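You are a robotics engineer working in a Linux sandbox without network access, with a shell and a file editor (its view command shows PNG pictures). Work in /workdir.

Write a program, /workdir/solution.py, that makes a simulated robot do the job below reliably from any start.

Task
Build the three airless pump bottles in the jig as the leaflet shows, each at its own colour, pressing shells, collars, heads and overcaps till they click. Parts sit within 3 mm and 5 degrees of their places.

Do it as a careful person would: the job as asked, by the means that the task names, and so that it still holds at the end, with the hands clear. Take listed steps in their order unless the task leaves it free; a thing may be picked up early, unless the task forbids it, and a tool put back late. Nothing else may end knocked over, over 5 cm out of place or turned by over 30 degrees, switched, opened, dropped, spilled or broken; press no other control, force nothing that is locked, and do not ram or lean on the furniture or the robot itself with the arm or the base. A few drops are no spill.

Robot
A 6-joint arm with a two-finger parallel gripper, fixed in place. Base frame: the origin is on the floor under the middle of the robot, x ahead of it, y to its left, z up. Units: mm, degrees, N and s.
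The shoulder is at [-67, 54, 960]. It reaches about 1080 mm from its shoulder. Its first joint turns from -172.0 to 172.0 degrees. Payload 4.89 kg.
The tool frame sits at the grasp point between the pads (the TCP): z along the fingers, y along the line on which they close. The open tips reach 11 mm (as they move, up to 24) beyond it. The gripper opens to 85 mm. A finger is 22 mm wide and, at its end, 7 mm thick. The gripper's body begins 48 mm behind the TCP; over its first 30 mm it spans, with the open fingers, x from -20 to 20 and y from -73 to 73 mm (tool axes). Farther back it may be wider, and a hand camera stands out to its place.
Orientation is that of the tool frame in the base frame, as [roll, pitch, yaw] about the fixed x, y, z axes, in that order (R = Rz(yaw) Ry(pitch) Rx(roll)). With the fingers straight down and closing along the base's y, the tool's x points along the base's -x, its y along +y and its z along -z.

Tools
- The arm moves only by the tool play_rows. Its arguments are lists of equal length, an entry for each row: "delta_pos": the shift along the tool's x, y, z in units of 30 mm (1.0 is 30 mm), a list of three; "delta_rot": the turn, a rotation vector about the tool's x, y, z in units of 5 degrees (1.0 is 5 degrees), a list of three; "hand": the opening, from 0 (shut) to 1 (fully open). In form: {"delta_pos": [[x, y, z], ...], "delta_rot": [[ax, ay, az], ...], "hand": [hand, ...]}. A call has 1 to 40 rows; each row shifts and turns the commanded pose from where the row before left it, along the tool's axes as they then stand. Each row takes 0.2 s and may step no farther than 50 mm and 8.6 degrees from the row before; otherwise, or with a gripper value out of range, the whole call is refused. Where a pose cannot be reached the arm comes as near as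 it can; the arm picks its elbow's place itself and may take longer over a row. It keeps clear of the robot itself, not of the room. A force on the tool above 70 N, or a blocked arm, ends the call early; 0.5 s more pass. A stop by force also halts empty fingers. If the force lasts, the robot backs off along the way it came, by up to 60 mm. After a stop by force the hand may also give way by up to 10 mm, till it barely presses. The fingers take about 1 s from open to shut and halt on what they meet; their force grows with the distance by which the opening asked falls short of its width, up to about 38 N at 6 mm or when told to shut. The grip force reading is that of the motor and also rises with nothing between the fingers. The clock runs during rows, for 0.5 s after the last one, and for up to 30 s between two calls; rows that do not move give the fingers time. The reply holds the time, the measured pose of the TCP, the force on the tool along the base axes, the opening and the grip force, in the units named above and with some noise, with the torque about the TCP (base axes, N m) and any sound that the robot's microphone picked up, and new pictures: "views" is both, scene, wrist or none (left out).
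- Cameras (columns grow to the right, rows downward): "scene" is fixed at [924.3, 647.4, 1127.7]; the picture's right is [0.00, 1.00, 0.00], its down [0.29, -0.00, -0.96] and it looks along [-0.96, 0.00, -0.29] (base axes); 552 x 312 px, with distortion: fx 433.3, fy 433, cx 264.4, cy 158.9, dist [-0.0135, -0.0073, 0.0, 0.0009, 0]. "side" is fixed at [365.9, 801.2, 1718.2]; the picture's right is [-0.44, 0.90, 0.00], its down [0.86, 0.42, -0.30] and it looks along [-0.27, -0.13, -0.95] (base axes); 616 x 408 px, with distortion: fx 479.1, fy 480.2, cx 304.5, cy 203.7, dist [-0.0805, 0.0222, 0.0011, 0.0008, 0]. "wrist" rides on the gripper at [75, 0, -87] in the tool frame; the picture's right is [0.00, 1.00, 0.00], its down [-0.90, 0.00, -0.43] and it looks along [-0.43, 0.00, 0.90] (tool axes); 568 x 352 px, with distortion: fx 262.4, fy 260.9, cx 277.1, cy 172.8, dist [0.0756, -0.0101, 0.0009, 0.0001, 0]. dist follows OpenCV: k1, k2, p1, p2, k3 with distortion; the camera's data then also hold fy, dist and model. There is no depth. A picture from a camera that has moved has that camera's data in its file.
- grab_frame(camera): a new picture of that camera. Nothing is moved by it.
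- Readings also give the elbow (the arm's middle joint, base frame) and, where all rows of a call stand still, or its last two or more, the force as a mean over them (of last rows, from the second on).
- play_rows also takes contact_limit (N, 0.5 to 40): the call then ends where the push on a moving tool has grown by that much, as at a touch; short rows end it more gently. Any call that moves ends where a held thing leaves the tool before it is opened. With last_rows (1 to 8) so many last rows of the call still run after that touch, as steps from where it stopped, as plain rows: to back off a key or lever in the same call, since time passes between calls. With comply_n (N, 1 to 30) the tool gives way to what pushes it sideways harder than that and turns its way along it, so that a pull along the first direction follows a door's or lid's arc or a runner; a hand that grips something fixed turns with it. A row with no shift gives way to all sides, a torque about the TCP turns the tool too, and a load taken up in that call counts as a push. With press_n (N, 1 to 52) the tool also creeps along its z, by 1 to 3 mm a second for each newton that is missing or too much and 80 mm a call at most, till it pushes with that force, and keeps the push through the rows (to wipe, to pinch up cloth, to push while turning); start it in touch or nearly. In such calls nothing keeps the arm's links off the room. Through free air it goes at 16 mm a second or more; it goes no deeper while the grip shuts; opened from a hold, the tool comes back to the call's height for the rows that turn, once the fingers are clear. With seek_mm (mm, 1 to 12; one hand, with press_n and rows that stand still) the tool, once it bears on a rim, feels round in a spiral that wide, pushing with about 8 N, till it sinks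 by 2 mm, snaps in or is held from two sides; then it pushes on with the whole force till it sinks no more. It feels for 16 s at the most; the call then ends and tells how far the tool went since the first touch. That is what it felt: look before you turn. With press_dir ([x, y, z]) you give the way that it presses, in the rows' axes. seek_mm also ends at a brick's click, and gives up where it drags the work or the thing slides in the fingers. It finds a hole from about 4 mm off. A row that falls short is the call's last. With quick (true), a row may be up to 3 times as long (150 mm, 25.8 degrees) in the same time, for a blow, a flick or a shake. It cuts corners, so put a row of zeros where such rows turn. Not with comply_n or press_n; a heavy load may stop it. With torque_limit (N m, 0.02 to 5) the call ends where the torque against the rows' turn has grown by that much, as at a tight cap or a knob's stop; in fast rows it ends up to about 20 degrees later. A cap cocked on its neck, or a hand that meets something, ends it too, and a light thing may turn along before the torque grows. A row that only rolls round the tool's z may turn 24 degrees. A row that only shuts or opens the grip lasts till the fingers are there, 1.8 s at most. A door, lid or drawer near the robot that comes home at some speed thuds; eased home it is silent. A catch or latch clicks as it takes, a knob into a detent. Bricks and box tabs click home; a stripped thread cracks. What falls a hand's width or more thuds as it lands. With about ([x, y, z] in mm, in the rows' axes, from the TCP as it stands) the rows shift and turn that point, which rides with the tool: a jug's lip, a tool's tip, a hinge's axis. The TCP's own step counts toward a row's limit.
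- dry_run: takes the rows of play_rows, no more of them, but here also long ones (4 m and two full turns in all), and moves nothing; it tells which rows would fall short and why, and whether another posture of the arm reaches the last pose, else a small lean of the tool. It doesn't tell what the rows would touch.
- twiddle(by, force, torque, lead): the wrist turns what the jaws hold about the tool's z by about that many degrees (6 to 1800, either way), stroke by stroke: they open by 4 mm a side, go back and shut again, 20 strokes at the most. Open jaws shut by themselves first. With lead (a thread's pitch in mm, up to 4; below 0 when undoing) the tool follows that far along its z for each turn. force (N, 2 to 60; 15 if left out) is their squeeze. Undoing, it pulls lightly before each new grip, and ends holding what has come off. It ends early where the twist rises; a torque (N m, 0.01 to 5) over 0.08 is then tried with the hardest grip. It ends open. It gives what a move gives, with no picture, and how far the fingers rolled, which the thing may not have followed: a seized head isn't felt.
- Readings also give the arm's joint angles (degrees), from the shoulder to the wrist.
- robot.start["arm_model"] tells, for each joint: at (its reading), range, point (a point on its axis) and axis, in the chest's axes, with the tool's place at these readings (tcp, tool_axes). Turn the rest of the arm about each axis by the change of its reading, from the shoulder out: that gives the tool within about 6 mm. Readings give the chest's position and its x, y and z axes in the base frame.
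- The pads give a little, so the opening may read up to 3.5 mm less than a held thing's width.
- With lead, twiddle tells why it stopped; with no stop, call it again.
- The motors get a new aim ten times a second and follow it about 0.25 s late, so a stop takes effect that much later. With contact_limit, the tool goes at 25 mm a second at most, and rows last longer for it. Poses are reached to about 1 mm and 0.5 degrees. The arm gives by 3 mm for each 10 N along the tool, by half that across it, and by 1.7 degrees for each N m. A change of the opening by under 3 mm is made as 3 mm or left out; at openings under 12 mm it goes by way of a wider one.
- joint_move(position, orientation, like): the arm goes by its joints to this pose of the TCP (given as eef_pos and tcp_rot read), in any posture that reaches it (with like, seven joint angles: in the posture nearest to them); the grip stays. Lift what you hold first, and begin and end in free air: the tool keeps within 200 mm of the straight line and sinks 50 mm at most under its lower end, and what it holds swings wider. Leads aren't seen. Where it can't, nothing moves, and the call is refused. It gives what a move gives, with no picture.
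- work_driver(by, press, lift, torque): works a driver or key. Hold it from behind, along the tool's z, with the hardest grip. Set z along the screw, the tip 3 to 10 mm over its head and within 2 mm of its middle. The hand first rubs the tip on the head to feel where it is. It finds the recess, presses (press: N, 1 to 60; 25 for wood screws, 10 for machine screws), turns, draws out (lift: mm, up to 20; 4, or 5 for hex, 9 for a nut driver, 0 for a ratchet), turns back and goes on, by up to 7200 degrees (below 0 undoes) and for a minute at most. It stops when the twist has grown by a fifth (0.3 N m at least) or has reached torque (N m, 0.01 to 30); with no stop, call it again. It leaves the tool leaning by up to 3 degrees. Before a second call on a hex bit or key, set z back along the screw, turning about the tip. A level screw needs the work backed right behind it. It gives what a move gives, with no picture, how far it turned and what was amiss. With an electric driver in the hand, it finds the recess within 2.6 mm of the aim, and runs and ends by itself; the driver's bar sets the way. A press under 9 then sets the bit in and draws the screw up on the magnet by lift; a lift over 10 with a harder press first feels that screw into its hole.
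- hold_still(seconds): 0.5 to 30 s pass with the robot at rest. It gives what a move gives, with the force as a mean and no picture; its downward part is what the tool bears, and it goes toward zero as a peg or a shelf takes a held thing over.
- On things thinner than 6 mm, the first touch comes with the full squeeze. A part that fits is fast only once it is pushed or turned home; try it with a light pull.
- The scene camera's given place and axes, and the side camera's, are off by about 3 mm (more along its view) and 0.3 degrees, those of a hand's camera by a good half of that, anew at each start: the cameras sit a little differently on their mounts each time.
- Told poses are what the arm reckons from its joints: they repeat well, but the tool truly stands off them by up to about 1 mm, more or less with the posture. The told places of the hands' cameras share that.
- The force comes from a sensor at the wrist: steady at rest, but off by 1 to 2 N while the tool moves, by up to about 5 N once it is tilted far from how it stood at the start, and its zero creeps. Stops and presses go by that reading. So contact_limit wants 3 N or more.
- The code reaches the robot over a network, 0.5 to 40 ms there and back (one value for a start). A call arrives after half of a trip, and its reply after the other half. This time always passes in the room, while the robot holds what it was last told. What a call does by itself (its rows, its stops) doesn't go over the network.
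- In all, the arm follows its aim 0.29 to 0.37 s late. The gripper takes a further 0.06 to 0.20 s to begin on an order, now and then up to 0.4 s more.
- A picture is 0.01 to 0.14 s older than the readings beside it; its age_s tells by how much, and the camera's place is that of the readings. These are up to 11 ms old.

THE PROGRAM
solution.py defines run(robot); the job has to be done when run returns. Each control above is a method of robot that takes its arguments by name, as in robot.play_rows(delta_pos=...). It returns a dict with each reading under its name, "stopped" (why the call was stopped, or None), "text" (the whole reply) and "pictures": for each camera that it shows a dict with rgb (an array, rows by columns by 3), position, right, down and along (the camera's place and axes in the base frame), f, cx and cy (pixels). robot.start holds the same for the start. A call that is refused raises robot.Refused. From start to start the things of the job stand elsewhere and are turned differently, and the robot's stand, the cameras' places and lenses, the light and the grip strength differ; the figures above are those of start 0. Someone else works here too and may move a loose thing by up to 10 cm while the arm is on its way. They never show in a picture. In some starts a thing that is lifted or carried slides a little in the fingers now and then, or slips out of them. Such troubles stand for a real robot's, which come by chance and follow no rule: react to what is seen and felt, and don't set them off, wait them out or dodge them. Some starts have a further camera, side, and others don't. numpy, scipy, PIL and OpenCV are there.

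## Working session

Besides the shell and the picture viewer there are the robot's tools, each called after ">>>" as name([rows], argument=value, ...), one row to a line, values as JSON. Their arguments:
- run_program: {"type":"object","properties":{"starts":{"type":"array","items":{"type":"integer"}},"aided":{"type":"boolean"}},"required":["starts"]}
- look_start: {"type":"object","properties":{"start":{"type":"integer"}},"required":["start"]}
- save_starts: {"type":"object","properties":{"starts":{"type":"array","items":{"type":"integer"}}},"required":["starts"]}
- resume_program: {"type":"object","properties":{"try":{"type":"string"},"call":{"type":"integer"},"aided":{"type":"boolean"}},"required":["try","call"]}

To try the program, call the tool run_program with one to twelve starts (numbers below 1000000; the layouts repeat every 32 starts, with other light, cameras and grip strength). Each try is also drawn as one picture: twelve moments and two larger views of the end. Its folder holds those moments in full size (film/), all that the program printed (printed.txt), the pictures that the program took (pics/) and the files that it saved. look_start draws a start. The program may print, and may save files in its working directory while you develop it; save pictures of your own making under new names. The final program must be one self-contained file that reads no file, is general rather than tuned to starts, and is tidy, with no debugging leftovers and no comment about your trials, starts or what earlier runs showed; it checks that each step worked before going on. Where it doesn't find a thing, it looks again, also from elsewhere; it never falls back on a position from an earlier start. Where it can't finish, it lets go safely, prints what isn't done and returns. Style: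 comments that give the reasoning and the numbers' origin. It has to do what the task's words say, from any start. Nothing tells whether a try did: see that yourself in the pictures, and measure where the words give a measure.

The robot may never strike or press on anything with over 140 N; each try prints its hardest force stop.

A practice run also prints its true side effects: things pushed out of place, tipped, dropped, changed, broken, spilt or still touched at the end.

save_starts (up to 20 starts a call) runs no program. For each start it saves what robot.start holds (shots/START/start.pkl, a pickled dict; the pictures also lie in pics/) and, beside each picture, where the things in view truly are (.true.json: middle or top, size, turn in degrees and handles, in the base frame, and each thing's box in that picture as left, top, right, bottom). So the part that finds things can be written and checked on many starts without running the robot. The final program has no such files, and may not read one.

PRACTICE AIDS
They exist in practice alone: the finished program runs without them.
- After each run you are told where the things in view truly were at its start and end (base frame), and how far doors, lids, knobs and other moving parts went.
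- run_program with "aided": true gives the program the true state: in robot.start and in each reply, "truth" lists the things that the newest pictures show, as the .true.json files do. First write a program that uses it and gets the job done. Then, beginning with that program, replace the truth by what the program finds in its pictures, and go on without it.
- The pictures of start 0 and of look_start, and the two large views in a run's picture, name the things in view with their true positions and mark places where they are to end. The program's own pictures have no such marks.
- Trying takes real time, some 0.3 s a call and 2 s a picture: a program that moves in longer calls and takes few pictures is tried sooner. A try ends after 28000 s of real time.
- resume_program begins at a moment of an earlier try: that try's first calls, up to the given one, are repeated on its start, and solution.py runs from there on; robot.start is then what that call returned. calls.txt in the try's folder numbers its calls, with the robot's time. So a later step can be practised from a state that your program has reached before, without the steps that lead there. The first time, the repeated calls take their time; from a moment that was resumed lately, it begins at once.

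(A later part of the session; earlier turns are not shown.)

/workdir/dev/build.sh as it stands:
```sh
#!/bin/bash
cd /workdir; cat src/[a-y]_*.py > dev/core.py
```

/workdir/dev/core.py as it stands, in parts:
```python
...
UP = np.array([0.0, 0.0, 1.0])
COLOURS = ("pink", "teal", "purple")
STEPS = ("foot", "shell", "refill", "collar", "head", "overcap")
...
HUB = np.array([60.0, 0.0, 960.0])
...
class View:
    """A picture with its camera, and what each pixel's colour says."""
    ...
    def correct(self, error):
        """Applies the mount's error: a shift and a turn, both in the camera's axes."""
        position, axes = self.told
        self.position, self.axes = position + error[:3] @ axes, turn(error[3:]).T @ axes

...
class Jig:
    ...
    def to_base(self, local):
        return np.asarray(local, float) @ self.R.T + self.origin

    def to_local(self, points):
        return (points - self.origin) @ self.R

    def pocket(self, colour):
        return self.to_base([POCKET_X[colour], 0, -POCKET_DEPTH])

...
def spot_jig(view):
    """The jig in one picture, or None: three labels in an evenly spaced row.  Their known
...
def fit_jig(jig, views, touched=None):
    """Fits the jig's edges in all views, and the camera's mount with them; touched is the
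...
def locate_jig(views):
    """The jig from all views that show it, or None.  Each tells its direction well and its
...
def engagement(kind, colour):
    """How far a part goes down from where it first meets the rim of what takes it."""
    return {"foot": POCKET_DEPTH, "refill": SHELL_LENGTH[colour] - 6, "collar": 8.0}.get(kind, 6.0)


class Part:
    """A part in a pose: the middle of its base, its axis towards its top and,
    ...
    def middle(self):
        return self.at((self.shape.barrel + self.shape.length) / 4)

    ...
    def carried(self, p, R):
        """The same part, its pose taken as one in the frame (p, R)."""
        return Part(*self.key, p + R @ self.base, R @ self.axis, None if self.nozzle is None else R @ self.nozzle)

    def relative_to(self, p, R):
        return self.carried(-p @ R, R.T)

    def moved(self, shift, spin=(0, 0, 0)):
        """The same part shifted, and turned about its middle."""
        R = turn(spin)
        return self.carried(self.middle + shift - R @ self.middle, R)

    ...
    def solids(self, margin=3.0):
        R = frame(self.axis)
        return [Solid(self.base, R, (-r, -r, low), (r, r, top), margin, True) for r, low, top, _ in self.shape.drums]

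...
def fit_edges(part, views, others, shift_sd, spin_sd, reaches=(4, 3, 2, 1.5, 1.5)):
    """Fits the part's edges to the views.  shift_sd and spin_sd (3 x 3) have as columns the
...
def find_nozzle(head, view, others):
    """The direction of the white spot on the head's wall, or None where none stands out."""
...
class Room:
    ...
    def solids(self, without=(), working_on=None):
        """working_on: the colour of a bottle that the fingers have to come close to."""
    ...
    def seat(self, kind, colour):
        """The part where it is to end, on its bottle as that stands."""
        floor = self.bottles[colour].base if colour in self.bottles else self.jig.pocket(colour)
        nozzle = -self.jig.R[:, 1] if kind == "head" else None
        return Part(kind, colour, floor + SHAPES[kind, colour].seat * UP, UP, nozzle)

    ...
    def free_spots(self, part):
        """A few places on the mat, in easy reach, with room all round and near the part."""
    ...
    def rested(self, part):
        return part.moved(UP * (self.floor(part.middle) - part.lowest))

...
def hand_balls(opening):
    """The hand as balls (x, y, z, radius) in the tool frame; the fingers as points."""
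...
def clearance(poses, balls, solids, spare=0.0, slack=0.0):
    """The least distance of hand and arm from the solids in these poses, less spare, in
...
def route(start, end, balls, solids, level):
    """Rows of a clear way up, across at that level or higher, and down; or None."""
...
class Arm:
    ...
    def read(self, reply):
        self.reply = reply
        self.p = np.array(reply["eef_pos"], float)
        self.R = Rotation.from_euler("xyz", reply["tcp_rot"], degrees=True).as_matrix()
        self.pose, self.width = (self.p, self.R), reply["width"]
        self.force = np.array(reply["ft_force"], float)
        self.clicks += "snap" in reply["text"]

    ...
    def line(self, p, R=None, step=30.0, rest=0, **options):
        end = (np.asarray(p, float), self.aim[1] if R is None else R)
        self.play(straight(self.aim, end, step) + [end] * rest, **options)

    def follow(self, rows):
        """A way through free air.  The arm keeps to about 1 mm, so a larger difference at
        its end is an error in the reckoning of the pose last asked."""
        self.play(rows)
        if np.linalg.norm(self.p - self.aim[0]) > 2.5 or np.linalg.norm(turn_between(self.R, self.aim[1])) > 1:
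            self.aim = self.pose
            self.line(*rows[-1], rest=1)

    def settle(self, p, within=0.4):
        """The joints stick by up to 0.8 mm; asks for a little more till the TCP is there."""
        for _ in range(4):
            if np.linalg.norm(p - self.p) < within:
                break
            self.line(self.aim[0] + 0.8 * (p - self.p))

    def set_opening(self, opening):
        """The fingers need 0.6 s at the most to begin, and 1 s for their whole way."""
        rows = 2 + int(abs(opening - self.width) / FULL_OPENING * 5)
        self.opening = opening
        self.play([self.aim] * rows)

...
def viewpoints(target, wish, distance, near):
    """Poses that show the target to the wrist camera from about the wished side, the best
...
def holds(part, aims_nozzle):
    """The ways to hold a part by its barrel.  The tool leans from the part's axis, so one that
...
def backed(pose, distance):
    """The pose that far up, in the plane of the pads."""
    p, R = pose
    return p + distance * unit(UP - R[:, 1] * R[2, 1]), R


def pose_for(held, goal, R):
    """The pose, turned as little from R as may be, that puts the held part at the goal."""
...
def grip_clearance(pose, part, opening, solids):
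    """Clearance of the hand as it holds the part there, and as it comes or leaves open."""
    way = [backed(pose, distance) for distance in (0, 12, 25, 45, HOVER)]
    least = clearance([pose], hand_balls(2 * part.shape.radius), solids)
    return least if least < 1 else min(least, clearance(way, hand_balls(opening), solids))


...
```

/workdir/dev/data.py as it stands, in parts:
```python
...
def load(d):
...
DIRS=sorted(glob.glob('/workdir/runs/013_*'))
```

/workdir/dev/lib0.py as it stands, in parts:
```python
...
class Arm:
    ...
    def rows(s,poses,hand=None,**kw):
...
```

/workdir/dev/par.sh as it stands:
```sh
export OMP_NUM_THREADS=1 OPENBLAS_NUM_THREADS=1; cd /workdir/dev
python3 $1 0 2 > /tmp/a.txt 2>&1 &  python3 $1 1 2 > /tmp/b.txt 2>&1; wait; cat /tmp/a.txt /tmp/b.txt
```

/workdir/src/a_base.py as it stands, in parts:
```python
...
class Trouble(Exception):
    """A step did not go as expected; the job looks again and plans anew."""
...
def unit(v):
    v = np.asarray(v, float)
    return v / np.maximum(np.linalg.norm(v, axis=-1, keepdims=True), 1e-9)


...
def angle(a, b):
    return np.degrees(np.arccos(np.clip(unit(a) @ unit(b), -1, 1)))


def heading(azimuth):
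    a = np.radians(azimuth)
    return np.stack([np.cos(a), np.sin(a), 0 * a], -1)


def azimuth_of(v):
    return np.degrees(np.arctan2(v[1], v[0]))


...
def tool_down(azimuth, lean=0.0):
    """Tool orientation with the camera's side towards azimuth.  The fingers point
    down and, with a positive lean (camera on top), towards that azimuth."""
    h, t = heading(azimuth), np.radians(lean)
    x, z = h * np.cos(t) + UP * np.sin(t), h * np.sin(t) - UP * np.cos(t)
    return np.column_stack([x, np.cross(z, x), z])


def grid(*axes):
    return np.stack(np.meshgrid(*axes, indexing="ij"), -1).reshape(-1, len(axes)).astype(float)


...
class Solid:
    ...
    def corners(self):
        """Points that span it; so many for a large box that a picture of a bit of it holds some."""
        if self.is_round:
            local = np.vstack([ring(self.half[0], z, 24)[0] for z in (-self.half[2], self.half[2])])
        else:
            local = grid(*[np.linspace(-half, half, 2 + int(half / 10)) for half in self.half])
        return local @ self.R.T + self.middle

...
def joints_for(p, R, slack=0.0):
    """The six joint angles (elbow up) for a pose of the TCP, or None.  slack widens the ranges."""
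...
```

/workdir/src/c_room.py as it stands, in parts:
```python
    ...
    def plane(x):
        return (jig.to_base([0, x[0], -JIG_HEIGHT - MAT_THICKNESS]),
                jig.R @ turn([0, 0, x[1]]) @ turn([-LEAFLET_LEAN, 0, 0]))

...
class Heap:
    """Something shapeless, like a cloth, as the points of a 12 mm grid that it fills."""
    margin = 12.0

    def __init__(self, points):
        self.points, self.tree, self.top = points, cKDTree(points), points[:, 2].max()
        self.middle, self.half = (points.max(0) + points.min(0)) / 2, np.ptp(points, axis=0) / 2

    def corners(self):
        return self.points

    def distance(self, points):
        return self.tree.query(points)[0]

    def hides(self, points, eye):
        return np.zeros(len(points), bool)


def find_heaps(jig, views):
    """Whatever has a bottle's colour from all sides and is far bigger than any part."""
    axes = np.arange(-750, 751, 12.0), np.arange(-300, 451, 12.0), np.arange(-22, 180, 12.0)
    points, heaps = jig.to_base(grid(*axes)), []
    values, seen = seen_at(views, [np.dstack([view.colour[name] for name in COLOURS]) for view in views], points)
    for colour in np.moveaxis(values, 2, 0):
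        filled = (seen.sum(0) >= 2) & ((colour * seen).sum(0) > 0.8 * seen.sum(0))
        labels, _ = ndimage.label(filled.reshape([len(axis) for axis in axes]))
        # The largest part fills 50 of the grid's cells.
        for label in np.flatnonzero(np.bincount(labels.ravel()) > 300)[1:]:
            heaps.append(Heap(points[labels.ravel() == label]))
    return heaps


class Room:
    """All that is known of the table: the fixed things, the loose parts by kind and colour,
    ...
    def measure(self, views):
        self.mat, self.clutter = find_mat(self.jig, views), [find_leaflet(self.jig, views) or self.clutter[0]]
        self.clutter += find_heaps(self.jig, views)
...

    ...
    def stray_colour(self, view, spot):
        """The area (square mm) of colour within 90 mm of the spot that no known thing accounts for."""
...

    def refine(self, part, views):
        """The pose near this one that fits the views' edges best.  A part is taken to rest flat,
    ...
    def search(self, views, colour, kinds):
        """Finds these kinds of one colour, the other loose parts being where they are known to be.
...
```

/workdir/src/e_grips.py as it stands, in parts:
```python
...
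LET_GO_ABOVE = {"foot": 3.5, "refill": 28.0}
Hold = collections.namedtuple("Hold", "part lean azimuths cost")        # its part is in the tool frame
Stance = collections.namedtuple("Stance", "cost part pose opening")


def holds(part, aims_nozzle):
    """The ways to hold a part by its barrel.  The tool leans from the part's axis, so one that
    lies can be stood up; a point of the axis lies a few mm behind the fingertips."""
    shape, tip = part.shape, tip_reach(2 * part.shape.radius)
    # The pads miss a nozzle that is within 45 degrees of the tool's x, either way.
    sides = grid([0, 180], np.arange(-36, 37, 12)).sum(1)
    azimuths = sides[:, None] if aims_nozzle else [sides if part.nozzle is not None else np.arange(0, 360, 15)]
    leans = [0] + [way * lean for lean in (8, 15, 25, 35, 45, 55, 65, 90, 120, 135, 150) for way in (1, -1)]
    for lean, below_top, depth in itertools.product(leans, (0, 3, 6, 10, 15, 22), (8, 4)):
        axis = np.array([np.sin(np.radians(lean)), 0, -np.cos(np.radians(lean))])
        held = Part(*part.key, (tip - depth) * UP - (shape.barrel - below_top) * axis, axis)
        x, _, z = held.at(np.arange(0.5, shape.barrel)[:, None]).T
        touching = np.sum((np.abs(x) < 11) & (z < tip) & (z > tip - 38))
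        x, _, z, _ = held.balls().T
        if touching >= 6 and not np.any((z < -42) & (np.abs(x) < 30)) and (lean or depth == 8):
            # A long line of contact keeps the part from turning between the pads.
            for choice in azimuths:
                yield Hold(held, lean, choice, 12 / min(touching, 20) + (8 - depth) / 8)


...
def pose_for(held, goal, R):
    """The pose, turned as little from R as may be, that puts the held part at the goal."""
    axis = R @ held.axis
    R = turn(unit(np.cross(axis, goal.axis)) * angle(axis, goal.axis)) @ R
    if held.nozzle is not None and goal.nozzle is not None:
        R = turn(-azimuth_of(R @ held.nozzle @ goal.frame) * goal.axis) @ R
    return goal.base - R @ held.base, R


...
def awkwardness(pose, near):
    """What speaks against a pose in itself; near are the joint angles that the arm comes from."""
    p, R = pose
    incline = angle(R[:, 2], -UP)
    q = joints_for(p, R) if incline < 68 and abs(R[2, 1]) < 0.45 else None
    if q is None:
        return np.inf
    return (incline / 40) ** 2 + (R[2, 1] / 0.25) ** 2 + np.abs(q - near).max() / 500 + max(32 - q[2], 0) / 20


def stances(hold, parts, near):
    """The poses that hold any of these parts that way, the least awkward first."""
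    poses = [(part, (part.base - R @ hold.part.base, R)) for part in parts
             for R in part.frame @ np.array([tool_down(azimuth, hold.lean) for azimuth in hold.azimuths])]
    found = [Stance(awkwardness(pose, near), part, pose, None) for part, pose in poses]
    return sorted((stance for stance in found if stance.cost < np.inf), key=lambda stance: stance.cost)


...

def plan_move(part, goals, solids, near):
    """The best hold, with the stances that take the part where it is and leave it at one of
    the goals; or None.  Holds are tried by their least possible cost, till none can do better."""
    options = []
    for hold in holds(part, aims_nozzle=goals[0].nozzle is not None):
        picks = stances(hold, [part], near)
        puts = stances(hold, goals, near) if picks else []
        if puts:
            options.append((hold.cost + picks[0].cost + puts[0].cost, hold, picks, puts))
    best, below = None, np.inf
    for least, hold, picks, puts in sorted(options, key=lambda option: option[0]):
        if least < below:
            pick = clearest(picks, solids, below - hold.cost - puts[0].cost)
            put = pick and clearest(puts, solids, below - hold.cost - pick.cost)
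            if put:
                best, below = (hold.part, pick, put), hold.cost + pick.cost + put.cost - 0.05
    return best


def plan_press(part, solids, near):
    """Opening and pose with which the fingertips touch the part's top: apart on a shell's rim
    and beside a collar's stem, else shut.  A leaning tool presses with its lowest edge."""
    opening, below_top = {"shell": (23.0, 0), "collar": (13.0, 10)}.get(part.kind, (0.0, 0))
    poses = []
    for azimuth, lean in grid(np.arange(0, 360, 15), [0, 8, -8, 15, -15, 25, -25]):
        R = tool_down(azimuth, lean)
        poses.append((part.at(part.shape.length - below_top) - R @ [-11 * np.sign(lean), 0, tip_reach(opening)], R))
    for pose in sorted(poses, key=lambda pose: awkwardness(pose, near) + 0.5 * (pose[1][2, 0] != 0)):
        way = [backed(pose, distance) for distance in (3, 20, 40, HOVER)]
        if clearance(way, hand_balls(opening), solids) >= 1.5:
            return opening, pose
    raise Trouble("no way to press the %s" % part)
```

View /workdir/v/a.png

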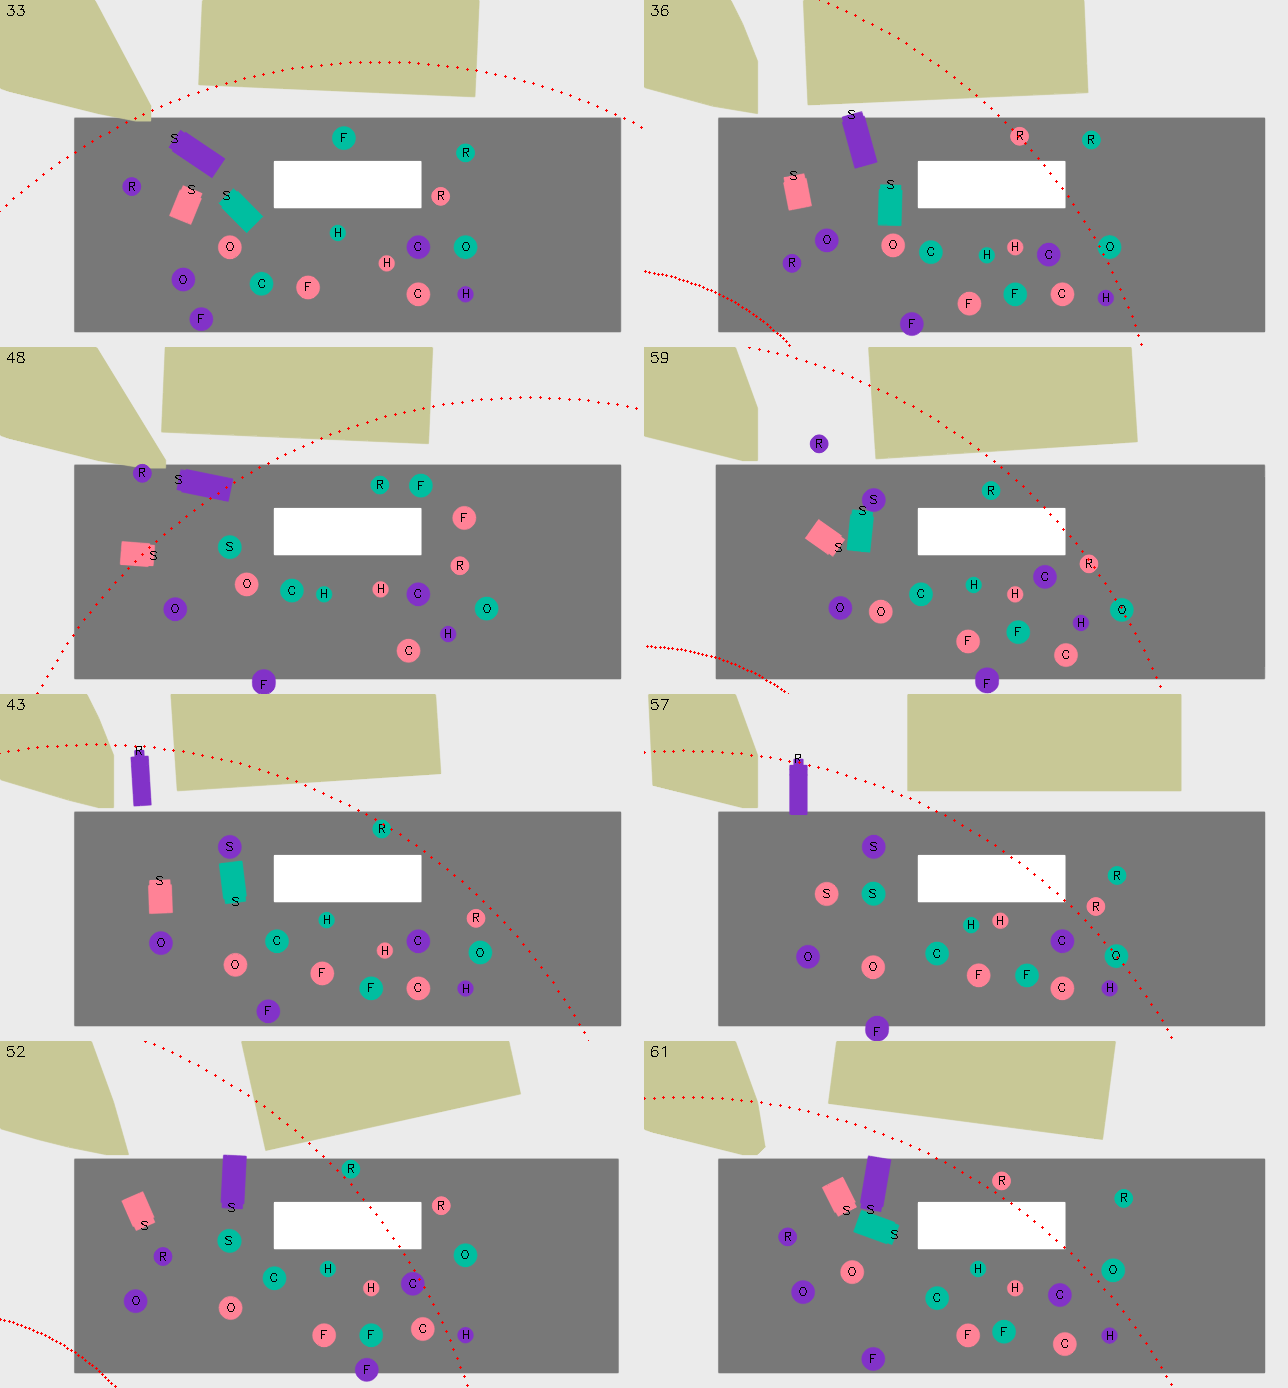

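```bash
cd /workdir; python3 - <<'E'
p='src/e_grips.py'; s=open(p).read()
s=s.replace('''    leans = [0] + [way * lean for lean in (8, 15, 25, 35, 45, 55, 65, 90, 120, 135, 150) for way in (1, -1)]
    for lean, below_top, depth in itertools.product(leans, (0, 3, 6, 10, 15, 22), (8, 4)):
        axis = np.array([np.sin(np.radians(lean)), 0, -np.cos(np.radians(lean))])
        held = Part(*part.key, (tip - depth) * UP - (shape.barrel - below_top) * axis, axis)
''','''    leans = [0] + [way * lean for lean in (8, 15, 25, 35, 45, 55, 65, 75, 90, 105, 120, 135) for way in (1, -1)]
    stations = [at for at in shape.barrel - np.array([0, 3, 6, 10, 15, 22, 36, 50, 64]) if at > 0]
    for lean, station, depth in itertools.product(leans, stations, (8, 4)):
        axis = np.array([np.sin(np.radians(lean)), 0, -np.cos(np.radians(lean))])
        held = Part(*part.key, (tip - depth) * UP - station * axis, axis)
''')
s=s.replace('''Stance = collections.namedtuple("Stance", "cost part pose opening")
''','''Stance = collections.namedtuple("Stance", "cost part pose opening")
Move = collections.namedtuple("Move", "held pick put")
''')
s=s.replace('''    poses = [(part, (part.base - R @ hold.part.base, R)) for part in parts
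             for R in part.frame @ np.array([tool_down(azimuth, hold.lean) for azimuth in hold.azimuths])]
    found = [Stance(awkwardness(pose, near), part, pose, None) for part, pose in poses]
''','''    Rs = part.frame @ Rotation.from_euler("z", hold.azimuths, degrees=True).as_matrix() @ tool_down(0, hold.lean)
    # The pads stay nearly upright, and the fingers within 68 degrees of straight down.
    poses = [(part.base - R @ hold.part.base, R) for R in Rs[(np.abs(Rs[:, 2, 1]) < 0.45) & (Rs[:, 2, 2] < -0.37)]]
    found = [Stance(awkwardness(pose, near), part, pose, None) for pose in poses]
''').replace('''def stances(hold, parts, near):
    """The poses that hold any of these parts that way''','''def stances(hold, part, near):
    """The poses that hold the part that way''')
s=s.replace('''    incline = angle(R[:, 2], -UP)
    q = joints_for(p, R) if incline < 68 and abs(R[2, 1]) < 0.45 else None
    if q is None:
        return np.inf
    return (incline / 40) ** 2''','''    q = joints_for(p, R)
    if q is None:
        return np.inf
    return (angle(R[:, 2], -UP) / 40) ** 2''')
s=s.replace('''def plan_move(part, goals, solids, near):
    """The best hold, with the stances that take the part where it is and leave it at one of
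    the goals; or None.''','''def plan_move(part, goal, solids, near):
    """The best hold, with the stances that take the part where it is and leave it at the
    goal; or None.''').replace("goals[0].nozzle","goal.nozzle").replace("stances(hold, [part], near)","stances(hold, part, near)").replace("stances(hold, goals, near)","stances(hold, goal, near)")
s=s.replace("best, below = (hold.part, pick, put),","best, below = Move(hold.part, pick, put),")
s=s.replace('''def plan_press''','''def plan_fitting(room, part, near):
    """The move that takes the part straight to its bottle, or None."""
    goal = room.seat(*part.key).moved(UP * LET_GO_ABOVE.get(part.kind, 0))
    if part.nozzle is None:
        goal.nozzle = None
    return plan_move(part, goal, room.solids([part.key], part.colour), near)


def plan_parking(room, part, near):
    """The move to a free spot from which the part can be fitted: it is stood there if it
    can be, else laid down with its top more or less towards the robot.  Or None."""
    spots = room.free_spots(part)
    rests = [(spot, UP) for spot in spots]
    rests += [(spot, heading(azimuth_of(HUB - spot) + off)) for spot in spots for off in (0, 60, -60)]
    for spot, axis in rests:
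        goal = room.rested(Part(*part.key, spot - part.shape.length / 2 * axis, axis))
        move = plan_move(part, goal, room.solids([part.key]), near)
        if move and plan_fitting(room, goal, near):
            return move
    return None


def plan_press''')
open(p,'w').write(s)
E
bash dev/build.sh; cd dev; cat > t_plan.py <<'E'
from data import *
import time
def desc(pl):
    h,a,b=pl; lean=np.degrees(np.arctan2(h.axis[0],-h.axis[2])); part=a.part
    return '%s%s L%.0f %.1f/%.1f%s'%(part.colour[:2],part.kind[:4],lean,a.cost,b.cost,'n' if a.opening<2*part.shape.radius+10 else '')
for d in DIRS[int(sys.argv[1])::int(sys.argv[2])]:
    room=pickle.load(open(d+'/room2.pkl','rb')); near=joints_for(room.jig.to_base([0,-100,150]),tool_down(room.jig.yaw-90)); out=[];T=[]
    rng=np.random.default_rng(0)
    for kind in STEPS:
        for c in COLOURS:
            part=room.loose[kind,c]; t=time.time()
            if kind=='head': part.nozzle=unit(np.cross(part.axis,heading(rng.uniform(0,360))))
            pl=plan_fitting(room,part,near)
            if pl is None:
                pl=plan_parking(room,part,near); out.append('PARK %s'%(pl and desc(pl)+str(pl.put.part.axis)))
            elif pl.pick.cost+pl.put.cost>1.5: out.append(desc(pl))
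            del room.loose[kind,c]
            o,pose=plan_press(room.seat(kind,c),room.solids([],c),near)
            room.bottles[c]=Part('built '+kind,c,room.jig.pocket(c),UP); T.append(time.time()-t)
    print(d[-7:],'t %.1f max %.1f'%(np.mean(T),max(T)),'; '.join(out),flush=True)
E
bash par.sh t_plan.py
```

```text
start33 t 1.4 max 4.4 pishel L-55 0.9/2.0; teshel L-65 0.5/2.8; PARK pushel L90 0.8/0.6[-0.9  0.4  0. ]
start36 t 1.2 max 2.5 pishel L-55 1.1/2.0; teshel L-55 1.1/2.0; pushel L-65 1.3/3.2
start43 t 2.1 max 18.3 pishel L-45 1.4/1.4; teshel L-45 1.7/1.4; PARK None
start52 t 1.4 max 3.0 pishel L65 3.1/2.9; pushel L45 1.4/1.4; pirefi L-55 3.8/2.0n; PARK puhead L-8 0.1/0.1[0. 0. 1.]
start59 t 1.6 max 7.3 pishel L65 0.6/2.8; PARK teshel L90 0.4/0.1[ 0.4 -0.9  0. ]
start34 t 1.3 max 3.5 pishel L-45 1.6/1.4; pushel L-45 1.4/1.3
start41 t 1.2 max 2.6 pishel L-45 1.4/1.4; teshel L65 1.9/2.8; pushel L-55 0.8/2.0
start48 t 1.4 max 3.5 pishel L-55 1.0/2.0; PARK pushel L90 1.5/0.1[-0.8 -0.6  0. ]; purefi L-45 1.9/1.3
start57 t 1.3 max 3.4 PARK purefi L90 1.4/0.1[-0.2 -1.   0. ]
start61 t 1.2 max 3.0 pishel L65 2.0/2.8n; teshel L65 0.6/2.9; pushel L55 0.9/2.2; terefi L-35 0.8/0.8
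```

```bash
cd /workdir/dev; cat > /tmp/w.py <<'E'
import sys; sys.path.insert(0,'/workdir/dev')
from data import *
room=pickle.load(open('/workdir/runs/013_start43/room2.pkl','rb')); near=joints_for(room.jig.to_base([0,-100,150]),tool_down(room.jig.yaw-90))
part=room.loose['refill','purple']; print(room.jig.to_local(part.base),room.jig.to_local(part.top),part.lowest)
S=room.solids([part.key]); rows=[]
for h in holds(part,False):
    for st in stances(h,part,near)[:2]:
        c=[grip_clearance(st.pose,part,36,[s]) for s in S[:6]]
        rows.append((min(c),h.lean,-(h.part.base@h.part.axis),np.round(c,1),st.cost))
rows.sort(key=lambda r:-r[0])
for r in rows[:8]: print(r)
for t in room.clutter: L=room.jig.to_local(t.corners()); print(type(t).__name__,L.min(0),L.max(0))
log,views,jig,err,T=load('/workdir/runs/013_start43')
ims=[cv2.resize(log[k][1]['pictures']['wrist']['rgb'][...,::-1],None,fx=1.2,fy=1.2) for k in (-1,-2)]
cv2.imwrite('/workdir/v/a.png',np.hstack(ims))
E
python3 /tmp/w.py
```

```text
[-330.8  111.4  -14.6] [-336.2  199.3  -14.3] 739.8404157929923
(np.float64(0.7198595795379411), 105, np.float64(8.838951877672608), array([1.1, 3. , 3. , 1.6, 0.7, 3. ]), np.float64(1.7628130784114275))
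(np.float64(0.7198595795379411), -105, np.float64(8.838951877672608), array([1.1, 3. , 3. , 2. , 0.7, 3. ]), np.float64(1.4029880907530918))
(np.float64(0.6935877996718601), 135, np.float64(-0.10024569050638846), array([2.8, 3. , 3. , 3. , 0.7, 3. ]), np.float64(1.6957007945961753))
(np.float64(0.6935877996718598), -135, np.float64(-0.10024569050638846), array([2.8, 3. , 3. , 3. , 0.7, 3. ]), np.float64(1.437651665414624))
(np.float64(0.6732865968642278), -90, np.float64(14.000000000000002), array([3. , 3. , 3. , 0.9, 0.7, 3. ]), np.float64(1.2646910842626644))
(np.float64(0.6346251856374592), 105, np.float64(22.83895187767261), array([1.1, 3. , 3. , 0.8, 0.6, 3. ]), np.float64(1.7637172359055595))
(np.float64(0.6346251856374592), -105, np.float64(22.83895187767261), array([1.1, 3. , 3. , 0.8, 0.6, 3. ]), np.float64(1.403849080392842))
(np.float64(0.5766964964502336), 90, np.float64(14.000000000000002), array([3. , 3. , 3. , 0.6, 0.7, 3. ]), np.float64(1.6162777629698994))
Solid [-292.2  135.   -95.9] [149.7 435.  243.1]
Heap [-594.  108.  -22.] [-378.  444.  134.]
```

View /workdir/v/a.png

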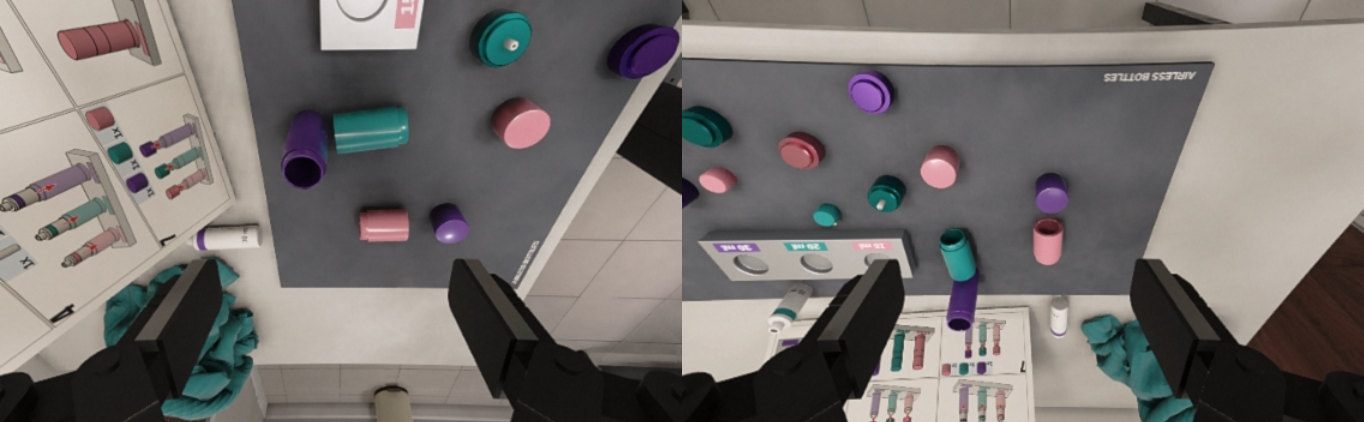

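```bash
cd /workdir; python3 - <<'E'
p='src/c_room.py'; s=open(p).read()
s=s.replace('''    """Whatever has a bottle's colour from all sides and is far bigger than any part."""
    axes = np.arange(-750, 751, 12.0), np.arange(-300, 451, 12.0), np.arange(-22, 180, 12.0)''','''    """Whatever has a bottle's colour from all sides and is far bigger than any part.
    A crumpled cloth is lower than 70 mm; what seems higher is only what it hides."""
    axes = np.arange(-750, 751, 12.0), np.arange(-300, 451, 12.0), np.arange(-22, 40, 12.0)''').replace("    margin = 12.0\n","    margin = 9.0\n").replace("> 300)[1:]","> 200)[1:]")
open(p,'w').write(s)
E
cat > src/f_job.py <<'E'

# --------------------------------------------------------------------------
# The job
# --------------------------------------------------------------------------

# Views of the table: the target in the jig's frame, the camera's side and incline, its distance.
JIG_VIEWS = [((0, -10, 0), 0, 35, 260), ((0, -10, 0), -90, 40, 280), ((0, -10, 0), 180, 35, 260), ((0, -10, 0), -90, 0, 230)]
MAT_VIEWS = [((-290, -70, -20), 180, 15, 340), ((-110, -70, -20), 180, 20, 340), ((70, -70, -20), 180, 25, 340),
             ((250, -70, -20), 180, 30, 340), ((200, -140, -20), -90, 30, 360), ((-30, -140, -20), -90, 30, 360),
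             ((-260, -140, -20), -90, 30, 360), ((-230, 20, -20), 0, 30, 340)]
OUTER_VIEWS = [((-400, 100, -20), -45, 25, 340), ((-480, -120, -20), 0, 25, 340), ((0, 90, -20), -90, 15, 300),
               ((330, 100, -20), -135, 25, 340), ((480, -120, -20), 180, 25, 340)]
GOOD_MATCH = 0.4        # a part that is there meets half of its edges or more, a wrong guess a third
GRIP_PUSH = 15.0        # parts begin to creep between the pads at about 25 N
HARDEST_PRESS = 58.0    # push fits take up to 45 N, and the robot stops at 70
NOZZLE_TOLERANCE = 2.0  # of the 5 degrees allowed; a picture tells it to about 1


class Job:
    def __init__(self, robot):
        self.arm, self.room, self.mount = Arm(robot), None, np.zeros(6)
        self.held = None            # the part in the fingers, in the tool frame
        self.surveys = 0
        self.done = {colour: 0 for colour in COLOURS}       # steps of the leaflet

    # ---- Moving and looking

    @property
    def joints(self):
        return np.delete(self.arm.reply["joint angles"], 2)

    def balls(self):
        if self.held:
            return np.vstack([hand_balls(2 * self.held.shape.radius), self.held.balls()])
        return hand_balls(round(max(self.arm.opening, self.arm.width)))

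    def go(self, pose, opening=None):
        """The empty hand passes above the tallest part (88 mm), wherever that may have been put.
        A held part travels as low as is clear, so that it has not far to fall."""
        self.arm.opening = self.arm.opening if opening is None else opening
        level = self.room.jig.mat_z + (50 if self.held else 105)
        rows = route(self.arm.aim, pose, self.balls(), self.room.solids(), level)
        if rows is None:
            raise Trouble("no clear way")
        self.arm.follow(rows)

    def picture(self):
        view = self.arm.picture()
        view.correct(self.mount)
        return view

    def look(self, target, side, incline, distance):
        """A view of the target from as near that side (in the jig's frame) as there is room for."""
        wish = self.room.jig.R @ (heading(side) * np.sin(np.radians(incline)) + UP * np.cos(np.radians(incline)))
        solids = self.room.solids()
        poses = (pose for farther in (0, 60, 120) for pose in viewpoints(target, wish, distance + farther, self.joints)[:60]
                 if clearance([pose], hand_balls(FULL_OPENING), solids, spare=12) >= 1)
        for pose in itertools.islice(poses, 6):
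            if route(self.arm.aim, pose, hand_balls(FULL_OPENING), solids, self.room.jig.mat_z + 105):
                self.go(pose, FULL_OPENING)
                return self.picture()
        return None

    def look_round(self, places, shift=0):
        views = [self.look(self.room.jig.to_base(np.add(target, shift)), *how) for target, *how in places]
        return [view for view in views if view]

    # ---- Learning the table

    def find_jig(self):
        """A fixed camera tells on which side of the robot the purple parts lie; the hand looks there,
        from well above the table.  It does not sweep the room, whose walls it cannot see."""
        for name in ("scene", "side"):
            if name in self.arm.robot.start["pictures"]:
                fixed = View(self.arm.robot.start["pictures"][name])
                rays = fixed.rays(np.argwhere(fixed.colour["purple"] > 0.8)[:, ::-1])
                rays = rays[rays[:, 2] < -0.1]
                # A table to work at is about 180 mm below the shoulder.
                parts_at = np.median(fixed.position + rays * (HUB[2] - 180 - fixed.position[2]) / rays[:, 2:], axis=0)
                for off, reach in ((0, 690), (-15, 690), (15, 690), (-15, 560), (15, 560), (-30, 560), (30, 560)):
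                    azimuth = azimuth_of(parts_at - HUB) + off
                    pose = HUB + heading(azimuth) * reach + 100 * UP, tool_down(azimuth + 180, -10)
                    rows = route(self.arm.aim, pose, self.balls(), [], HUB[2] + 80)
                    if rows:
                        self.arm.follow(rows)
                        view = self.picture()
                        if spot_jig(view):
                            return view
        raise Trouble("the jig is not to be seen")

    def learn_table(self):
        """Finds the jig, calibrates the camera on it and finds the parts.  Pictures leave the jig's
        height unsure by 2 mm, so it is felt once the way down to it is known to be free."""
        views = [self.find_jig()]
        self.room = Room(locate_jig(views))
        for place in JIG_VIEWS:
            views += self.look_round([place])
            self.room = Room(fit_jig(locate_jig(views), views)[0])
        views += self.look_round(MAT_VIEWS)
        jig, self.mount, share = fit_jig(self.room.jig, views)
        if share < 0.8:
            raise Trouble("the jig's edges do not fit")
        self.room = Room(jig)
        self.room.measure(views)
        self.find_parts(views)
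        jig, self.mount, _ = fit_jig(jig, views, touched=self.feel_jig())
        rough, self.room = self.room, Room(jig)
        self.room.measure(views)
        self.room.loose = rough.loose
        for key, part in rough.loose.items():
            self.room.loose[key] = self.room.refine(part, views)

    def feel_jig(self):
        """The height of the jig's top, midway between two pockets on the robot's side."""
        jig = self.room.jig
        spot = min(jig.to_base([[-40, 0, 0], [40, 0, 0]]), key=lambda spot: np.linalg.norm(spot - HUB))
        pose = plan_touch(spot, 0.0, self.room.solids(), self.joints)
        self.go(backed(pose, 40), 0.0)
        self.arm.line(*backed(pose, 4), rest=2)
        for force, _ in self.push(pose[0][2] - 6):
            if force > 8:
                break
        felt = spot[2] + self.arm.p[2] - pose[0][2]
        self.arm.line(*backed(pose, 40))
        if abs(felt - spot[2]) > 4:
            raise Trouble("the jig's top is not where it was seen")
        return felt

    def find_parts(self, views):
        """Finds all parts that are not built in.  One that was being fitted may be on its bottle."""
        room = self.room
        room.loose = {}
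        for colour in COLOURS:
            kinds = STEPS[self.done[colour]:]
            room.search(views, colour, kinds)
            if kinds and (kinds[0], colour) not in room.loose:
                seat = room.seat(kinds[0], colour)
                heights = np.arange(0, engagement(*seat.key) + 1, 4.0)
                part = max((room.refine(Part(*seat.key, seat.at(z), UP), views) for z in heights), key=lambda part: part.match)
                if part.match > GOOD_MATCH:
                    room.loose[part.key] = part

    def survey(self):
        """Looks over the table anew, each time from slightly other places, and beyond the mat
        if something is missing."""
        self.surveys += 1
        shift = 30 * heading(100 * self.surveys)
        views = self.look_round(MAT_VIEWS + JIG_VIEWS[1:2], shift)
        known = dict(self.room.loose)
        self.find_parts(views)
        if len(self.room.loose) + sum(self.done.values()) < len(STEPS) * len(COLOURS):
            self.room.loose = {**known, **self.room.loose}
            self.find_parts(views + self.look_round(OUTER_VIEWS, shift))

    def confirm(self, key, views):
        """The part as the newest views show it.  Something may have been moved meanwhile."""
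        part = self.room.refine(self.room.loose[key], views)
        if part.match < GOOD_MATCH:
            raise Trouble("the %s is not where it was" % part)
        self.room.loose[key] = part
        if self.room.stray_colour(views[-1], part.middle) > 120:
            raise Trouble("something has moved near the %s" % part)
        if part.kind == "head" and part.axis[2] > 0.9:
            part.nozzle = find_nozzle(part, views[0], self.room.solids([key])[1:])
        return part

    # ---- Handling parts

    def push(self, floor):
        """Lowers the TCP step by step, to that height at the most, and yields the force and the
        step's progress each time.  The arm gives 0.55 mm a newton, so 2.5 mm add under 5 N."""
        arm, zero, progress = self.arm, self.arm.force[2], 0.0
        while arm.p[2] > floor + 0.2:
            before = arm.p[2]
            arm.line(arm.aim[0] - UP * min(2.5 + progress / 2, max(before - floor, 2.5)))
            progress = before - arm.p[2]
            yield arm.force[2] - zero, progress

    def unload(self):
        self.arm.line(np.r_[self.arm.aim[0][:2], self.arm.p[2]], rest=1)

    def grip(self, move, view):
        """Looks once more from just above, then closes on the part.  Gives the pose."""
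        arm, pick = self.arm, move.pick
        self.go(backed(pick.pose, HOVER), pick.opening)
        part = self.confirm(pick.part.key, [view, self.picture()])
        pose = pose_for(move.held, part, pick.pose[1])
        if (angle(part.axis, pick.part.axis) > 12 or np.linalg.norm(part.middle - pick.part.middle) > 6
                or grip_clearance(pose, part, pick.opening, self.room.solids([part.key], part.colour)) < 0.5):
            raise Trouble("the %s lies otherwise than planned" % part)
        arm.line(*backed(pose, 35))
        arm.line(*pose, step=5, contact_limit=10)
        arm.settle(pose[0])
        arm.set_opening(0.0)
        if abs(arm.width - 2 * part.shape.radius) > 3.5:
            arm.set_opening(pick.opening)
            raise Trouble("the fingers missed the %s" % part)
        # The fingers have brought its axis into their middle plane.
        held = self.room.loose.pop(part.key).relative_to(*arm.pose)
        self.held = held.moved([0, -held.middle[1], 0], np.degrees(np.cross(held.axis, unit(held.axis * [1, 0, 1]))))

    def let_go(self, opening):
        """Opens, notes where the part is and rises clear of it."""
        arm, part = self.arm, self.held.carried(*self.arm.pose)
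        self.room.loose[part.key], self.held = part, None
        arm.set_opening(opening)
        arm.line(*backed(arm.aim, 20), step=10)
        arm.line(*backed(arm.aim, HOVER - 20))

    def measure_held(self, view):
        """Where the part truly is in the fingers.  It can slide between the pads and turn about
        the line on which they close; where it no longer fits, such changes are tried."""
        R, part = self.arm.R, self.held.carried(*self.arm.pose)
        fit = fit_edges(part, [view], [], R * [0.8, 0.3, 0.6], R * [0.3, 1.5, 0.3], (3, 2, 1.5, 1.5))
        starts = [part.moved(R @ [x, 0, z], R[:, 1] * spin) for x, z, spin in grid([-4, 0, 4], [0, 4, 9], [-10, 0, 10])]
        slid = max((fit_edges(start, [view], [], R * [3, 0.3, 3], R * [0.3, 6, 0.3]) for start in starts),
                   key=lambda fit: fit.match)
        fit = slid if slid.match > fit.match + 0.1 else fit
        if fit.match < 0.3:
            raise Trouble("the %s is not to be made out in the fingers" % part)
        self.held = fit.relative_to(*self.arm.pose)

    def measure_bottle(self, colour, view):
        """A bottle has 1.3 mm of play in its pocket; finds where its top is now."""
        bottle = self.room.bottles[colour]
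        others = self.room.solids([bottle.key])[1:] + (self.held.carried(*self.arm.pose).solids() if self.held else [])
        fit = fit_edges(bottle, [view], others, np.diag([1.5, 1.5, 0.2]), np.eye(3) * 0.3)
        if fit.match < 0.25:
            raise Trouble("the %s bottle is not where it was" % colour)
        self.room.bottles[colour] = bottle.moved((fit.top - bottle.top) * [1, 1, 0])

    def hover_over(self, goal, height, move):
        """Brings the held part that far above the goal, and looks how it sits in the fingers."""
        self.go(pose_for(self.held, goal.moved(height * UP), move.put.pose[1]))
        view = self.picture()
        self.measure_held(view)
        return view

    def come_down(self, goal, height, move):
        """Lowers the part to that far above the goal, and gives the pose that reaches the goal."""
        arm, pose = self.arm, pose_for(self.held, goal, move.put.pose[1])
        if grip_clearance(pose, goal, move.put.opening, self.room.solids(working_on=goal.colour)) < 0.2:
            raise Trouble("the %s has slid too far in the fingers" % goal)
        arm.line(pose[0] + height * UP, pose[1], step=12)
        arm.settle(goal.base + height * UP - arm.R @ self.held.base, within=0.3)
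        return pose

    def park(self, move):
        """Sets the held part down on the mat."""
        self.hover_over(move.put.part, 40, move)
        pose = self.come_down(move.put.part, 4, move)
        for force, _ in self.push(pose[0][2] - 6):
            if force > 3:
                break
        self.unload()
        self.let_go(move.put.opening)

    def insert(self, move):
        """Leads the held part into its place and lets it go.  Where it bears on the rim instead,
        it is lifted, measured again and tried a little to the side."""
        arm, (kind, colour) = self.arm, self.held.key
        depth, above = engagement(kind, colour), LET_GO_ABOVE.get(kind, 0.0)
        for nudge in ([0, 0], [0, 0], [1.3, 0], [-1.3, 0], [0, 1.3], [0, -1.3]):
            view = self.hover_over(self.room.seat(kind, colour), depth + 40, move)
            if colour in self.room.bottles:
                self.measure_bottle(colour, view)
            seat = self.room.seat(kind, colour).moved(arm.R[:, :2] @ nudge * [1, 1, 0])
            pose = self.come_down(seat.moved(above * UP), depth - above + 3, move)
            for force, _ in self.push(pose[0][2] - 3 * (above == 0)):
                if force > GRIP_PUSH:
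                    break
            sunk = pose[0][2] + depth - above - arm.p[2]
            self.unload()
            if sunk > 2.7:
                return self.let_go(move.put.opening)
            arm.line(*backed(arm.aim, 15), step=5)
        raise Trouble("the %s does not go in" % self.held)

    def press_home(self, part):
        """Presses with the fingertips till the part has clicked, if it is one that does,
        and goes no farther; the height at which the tips stop must be that of its seat."""
        arm, room = self.arm, self.room
        seat = room.seat(*part.key)
        seat = seat.moved((part.top - seat.top) * [1, 1, 0])
        opening, below_top = {"shell": (23.0, 0), "collar": (13.0, 10)}.get(part.kind, (0.0, 0))
        pose = plan_touch(seat.top - below_top * UP, opening, room.solids([part.key], part.colour), self.joints)
        proud = max(part.base[2] - seat.base[2], 0)
        self.go(backed(pose, proud + 35), opening)
        arm.line(*backed(pose, proud + 5), step=12)
        arm.settle(backed(pose, proud + 5)[0], within=0.6)
        for force, progress in self.push(pose[0][2] - 4):
            home = arm.p[2] < pose[0][2] + 2 and (part.key in self.clicked or part.kind in ("foot", "refill"))
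            if force > HARDEST_PRESS or (home and force > 15 and progress < 0.4):
                break
        off = arm.p[2] - pose[0][2]
        self.unload()
        arm.line(*backed(pose, HOVER + max(off, 0)), step=20)
        if abs(off) > 2.2:
            raise Trouble("the %s stands %.1f mm off its seat" % (part, off))
        del room.loose[part.key]
        room.bottles[part.colour] = Part("built " + part.kind, part.colour, seat.at(-seat.shape.seat), UP)
        self.done[part.colour] += 1
E

```

```text
(no output)
```

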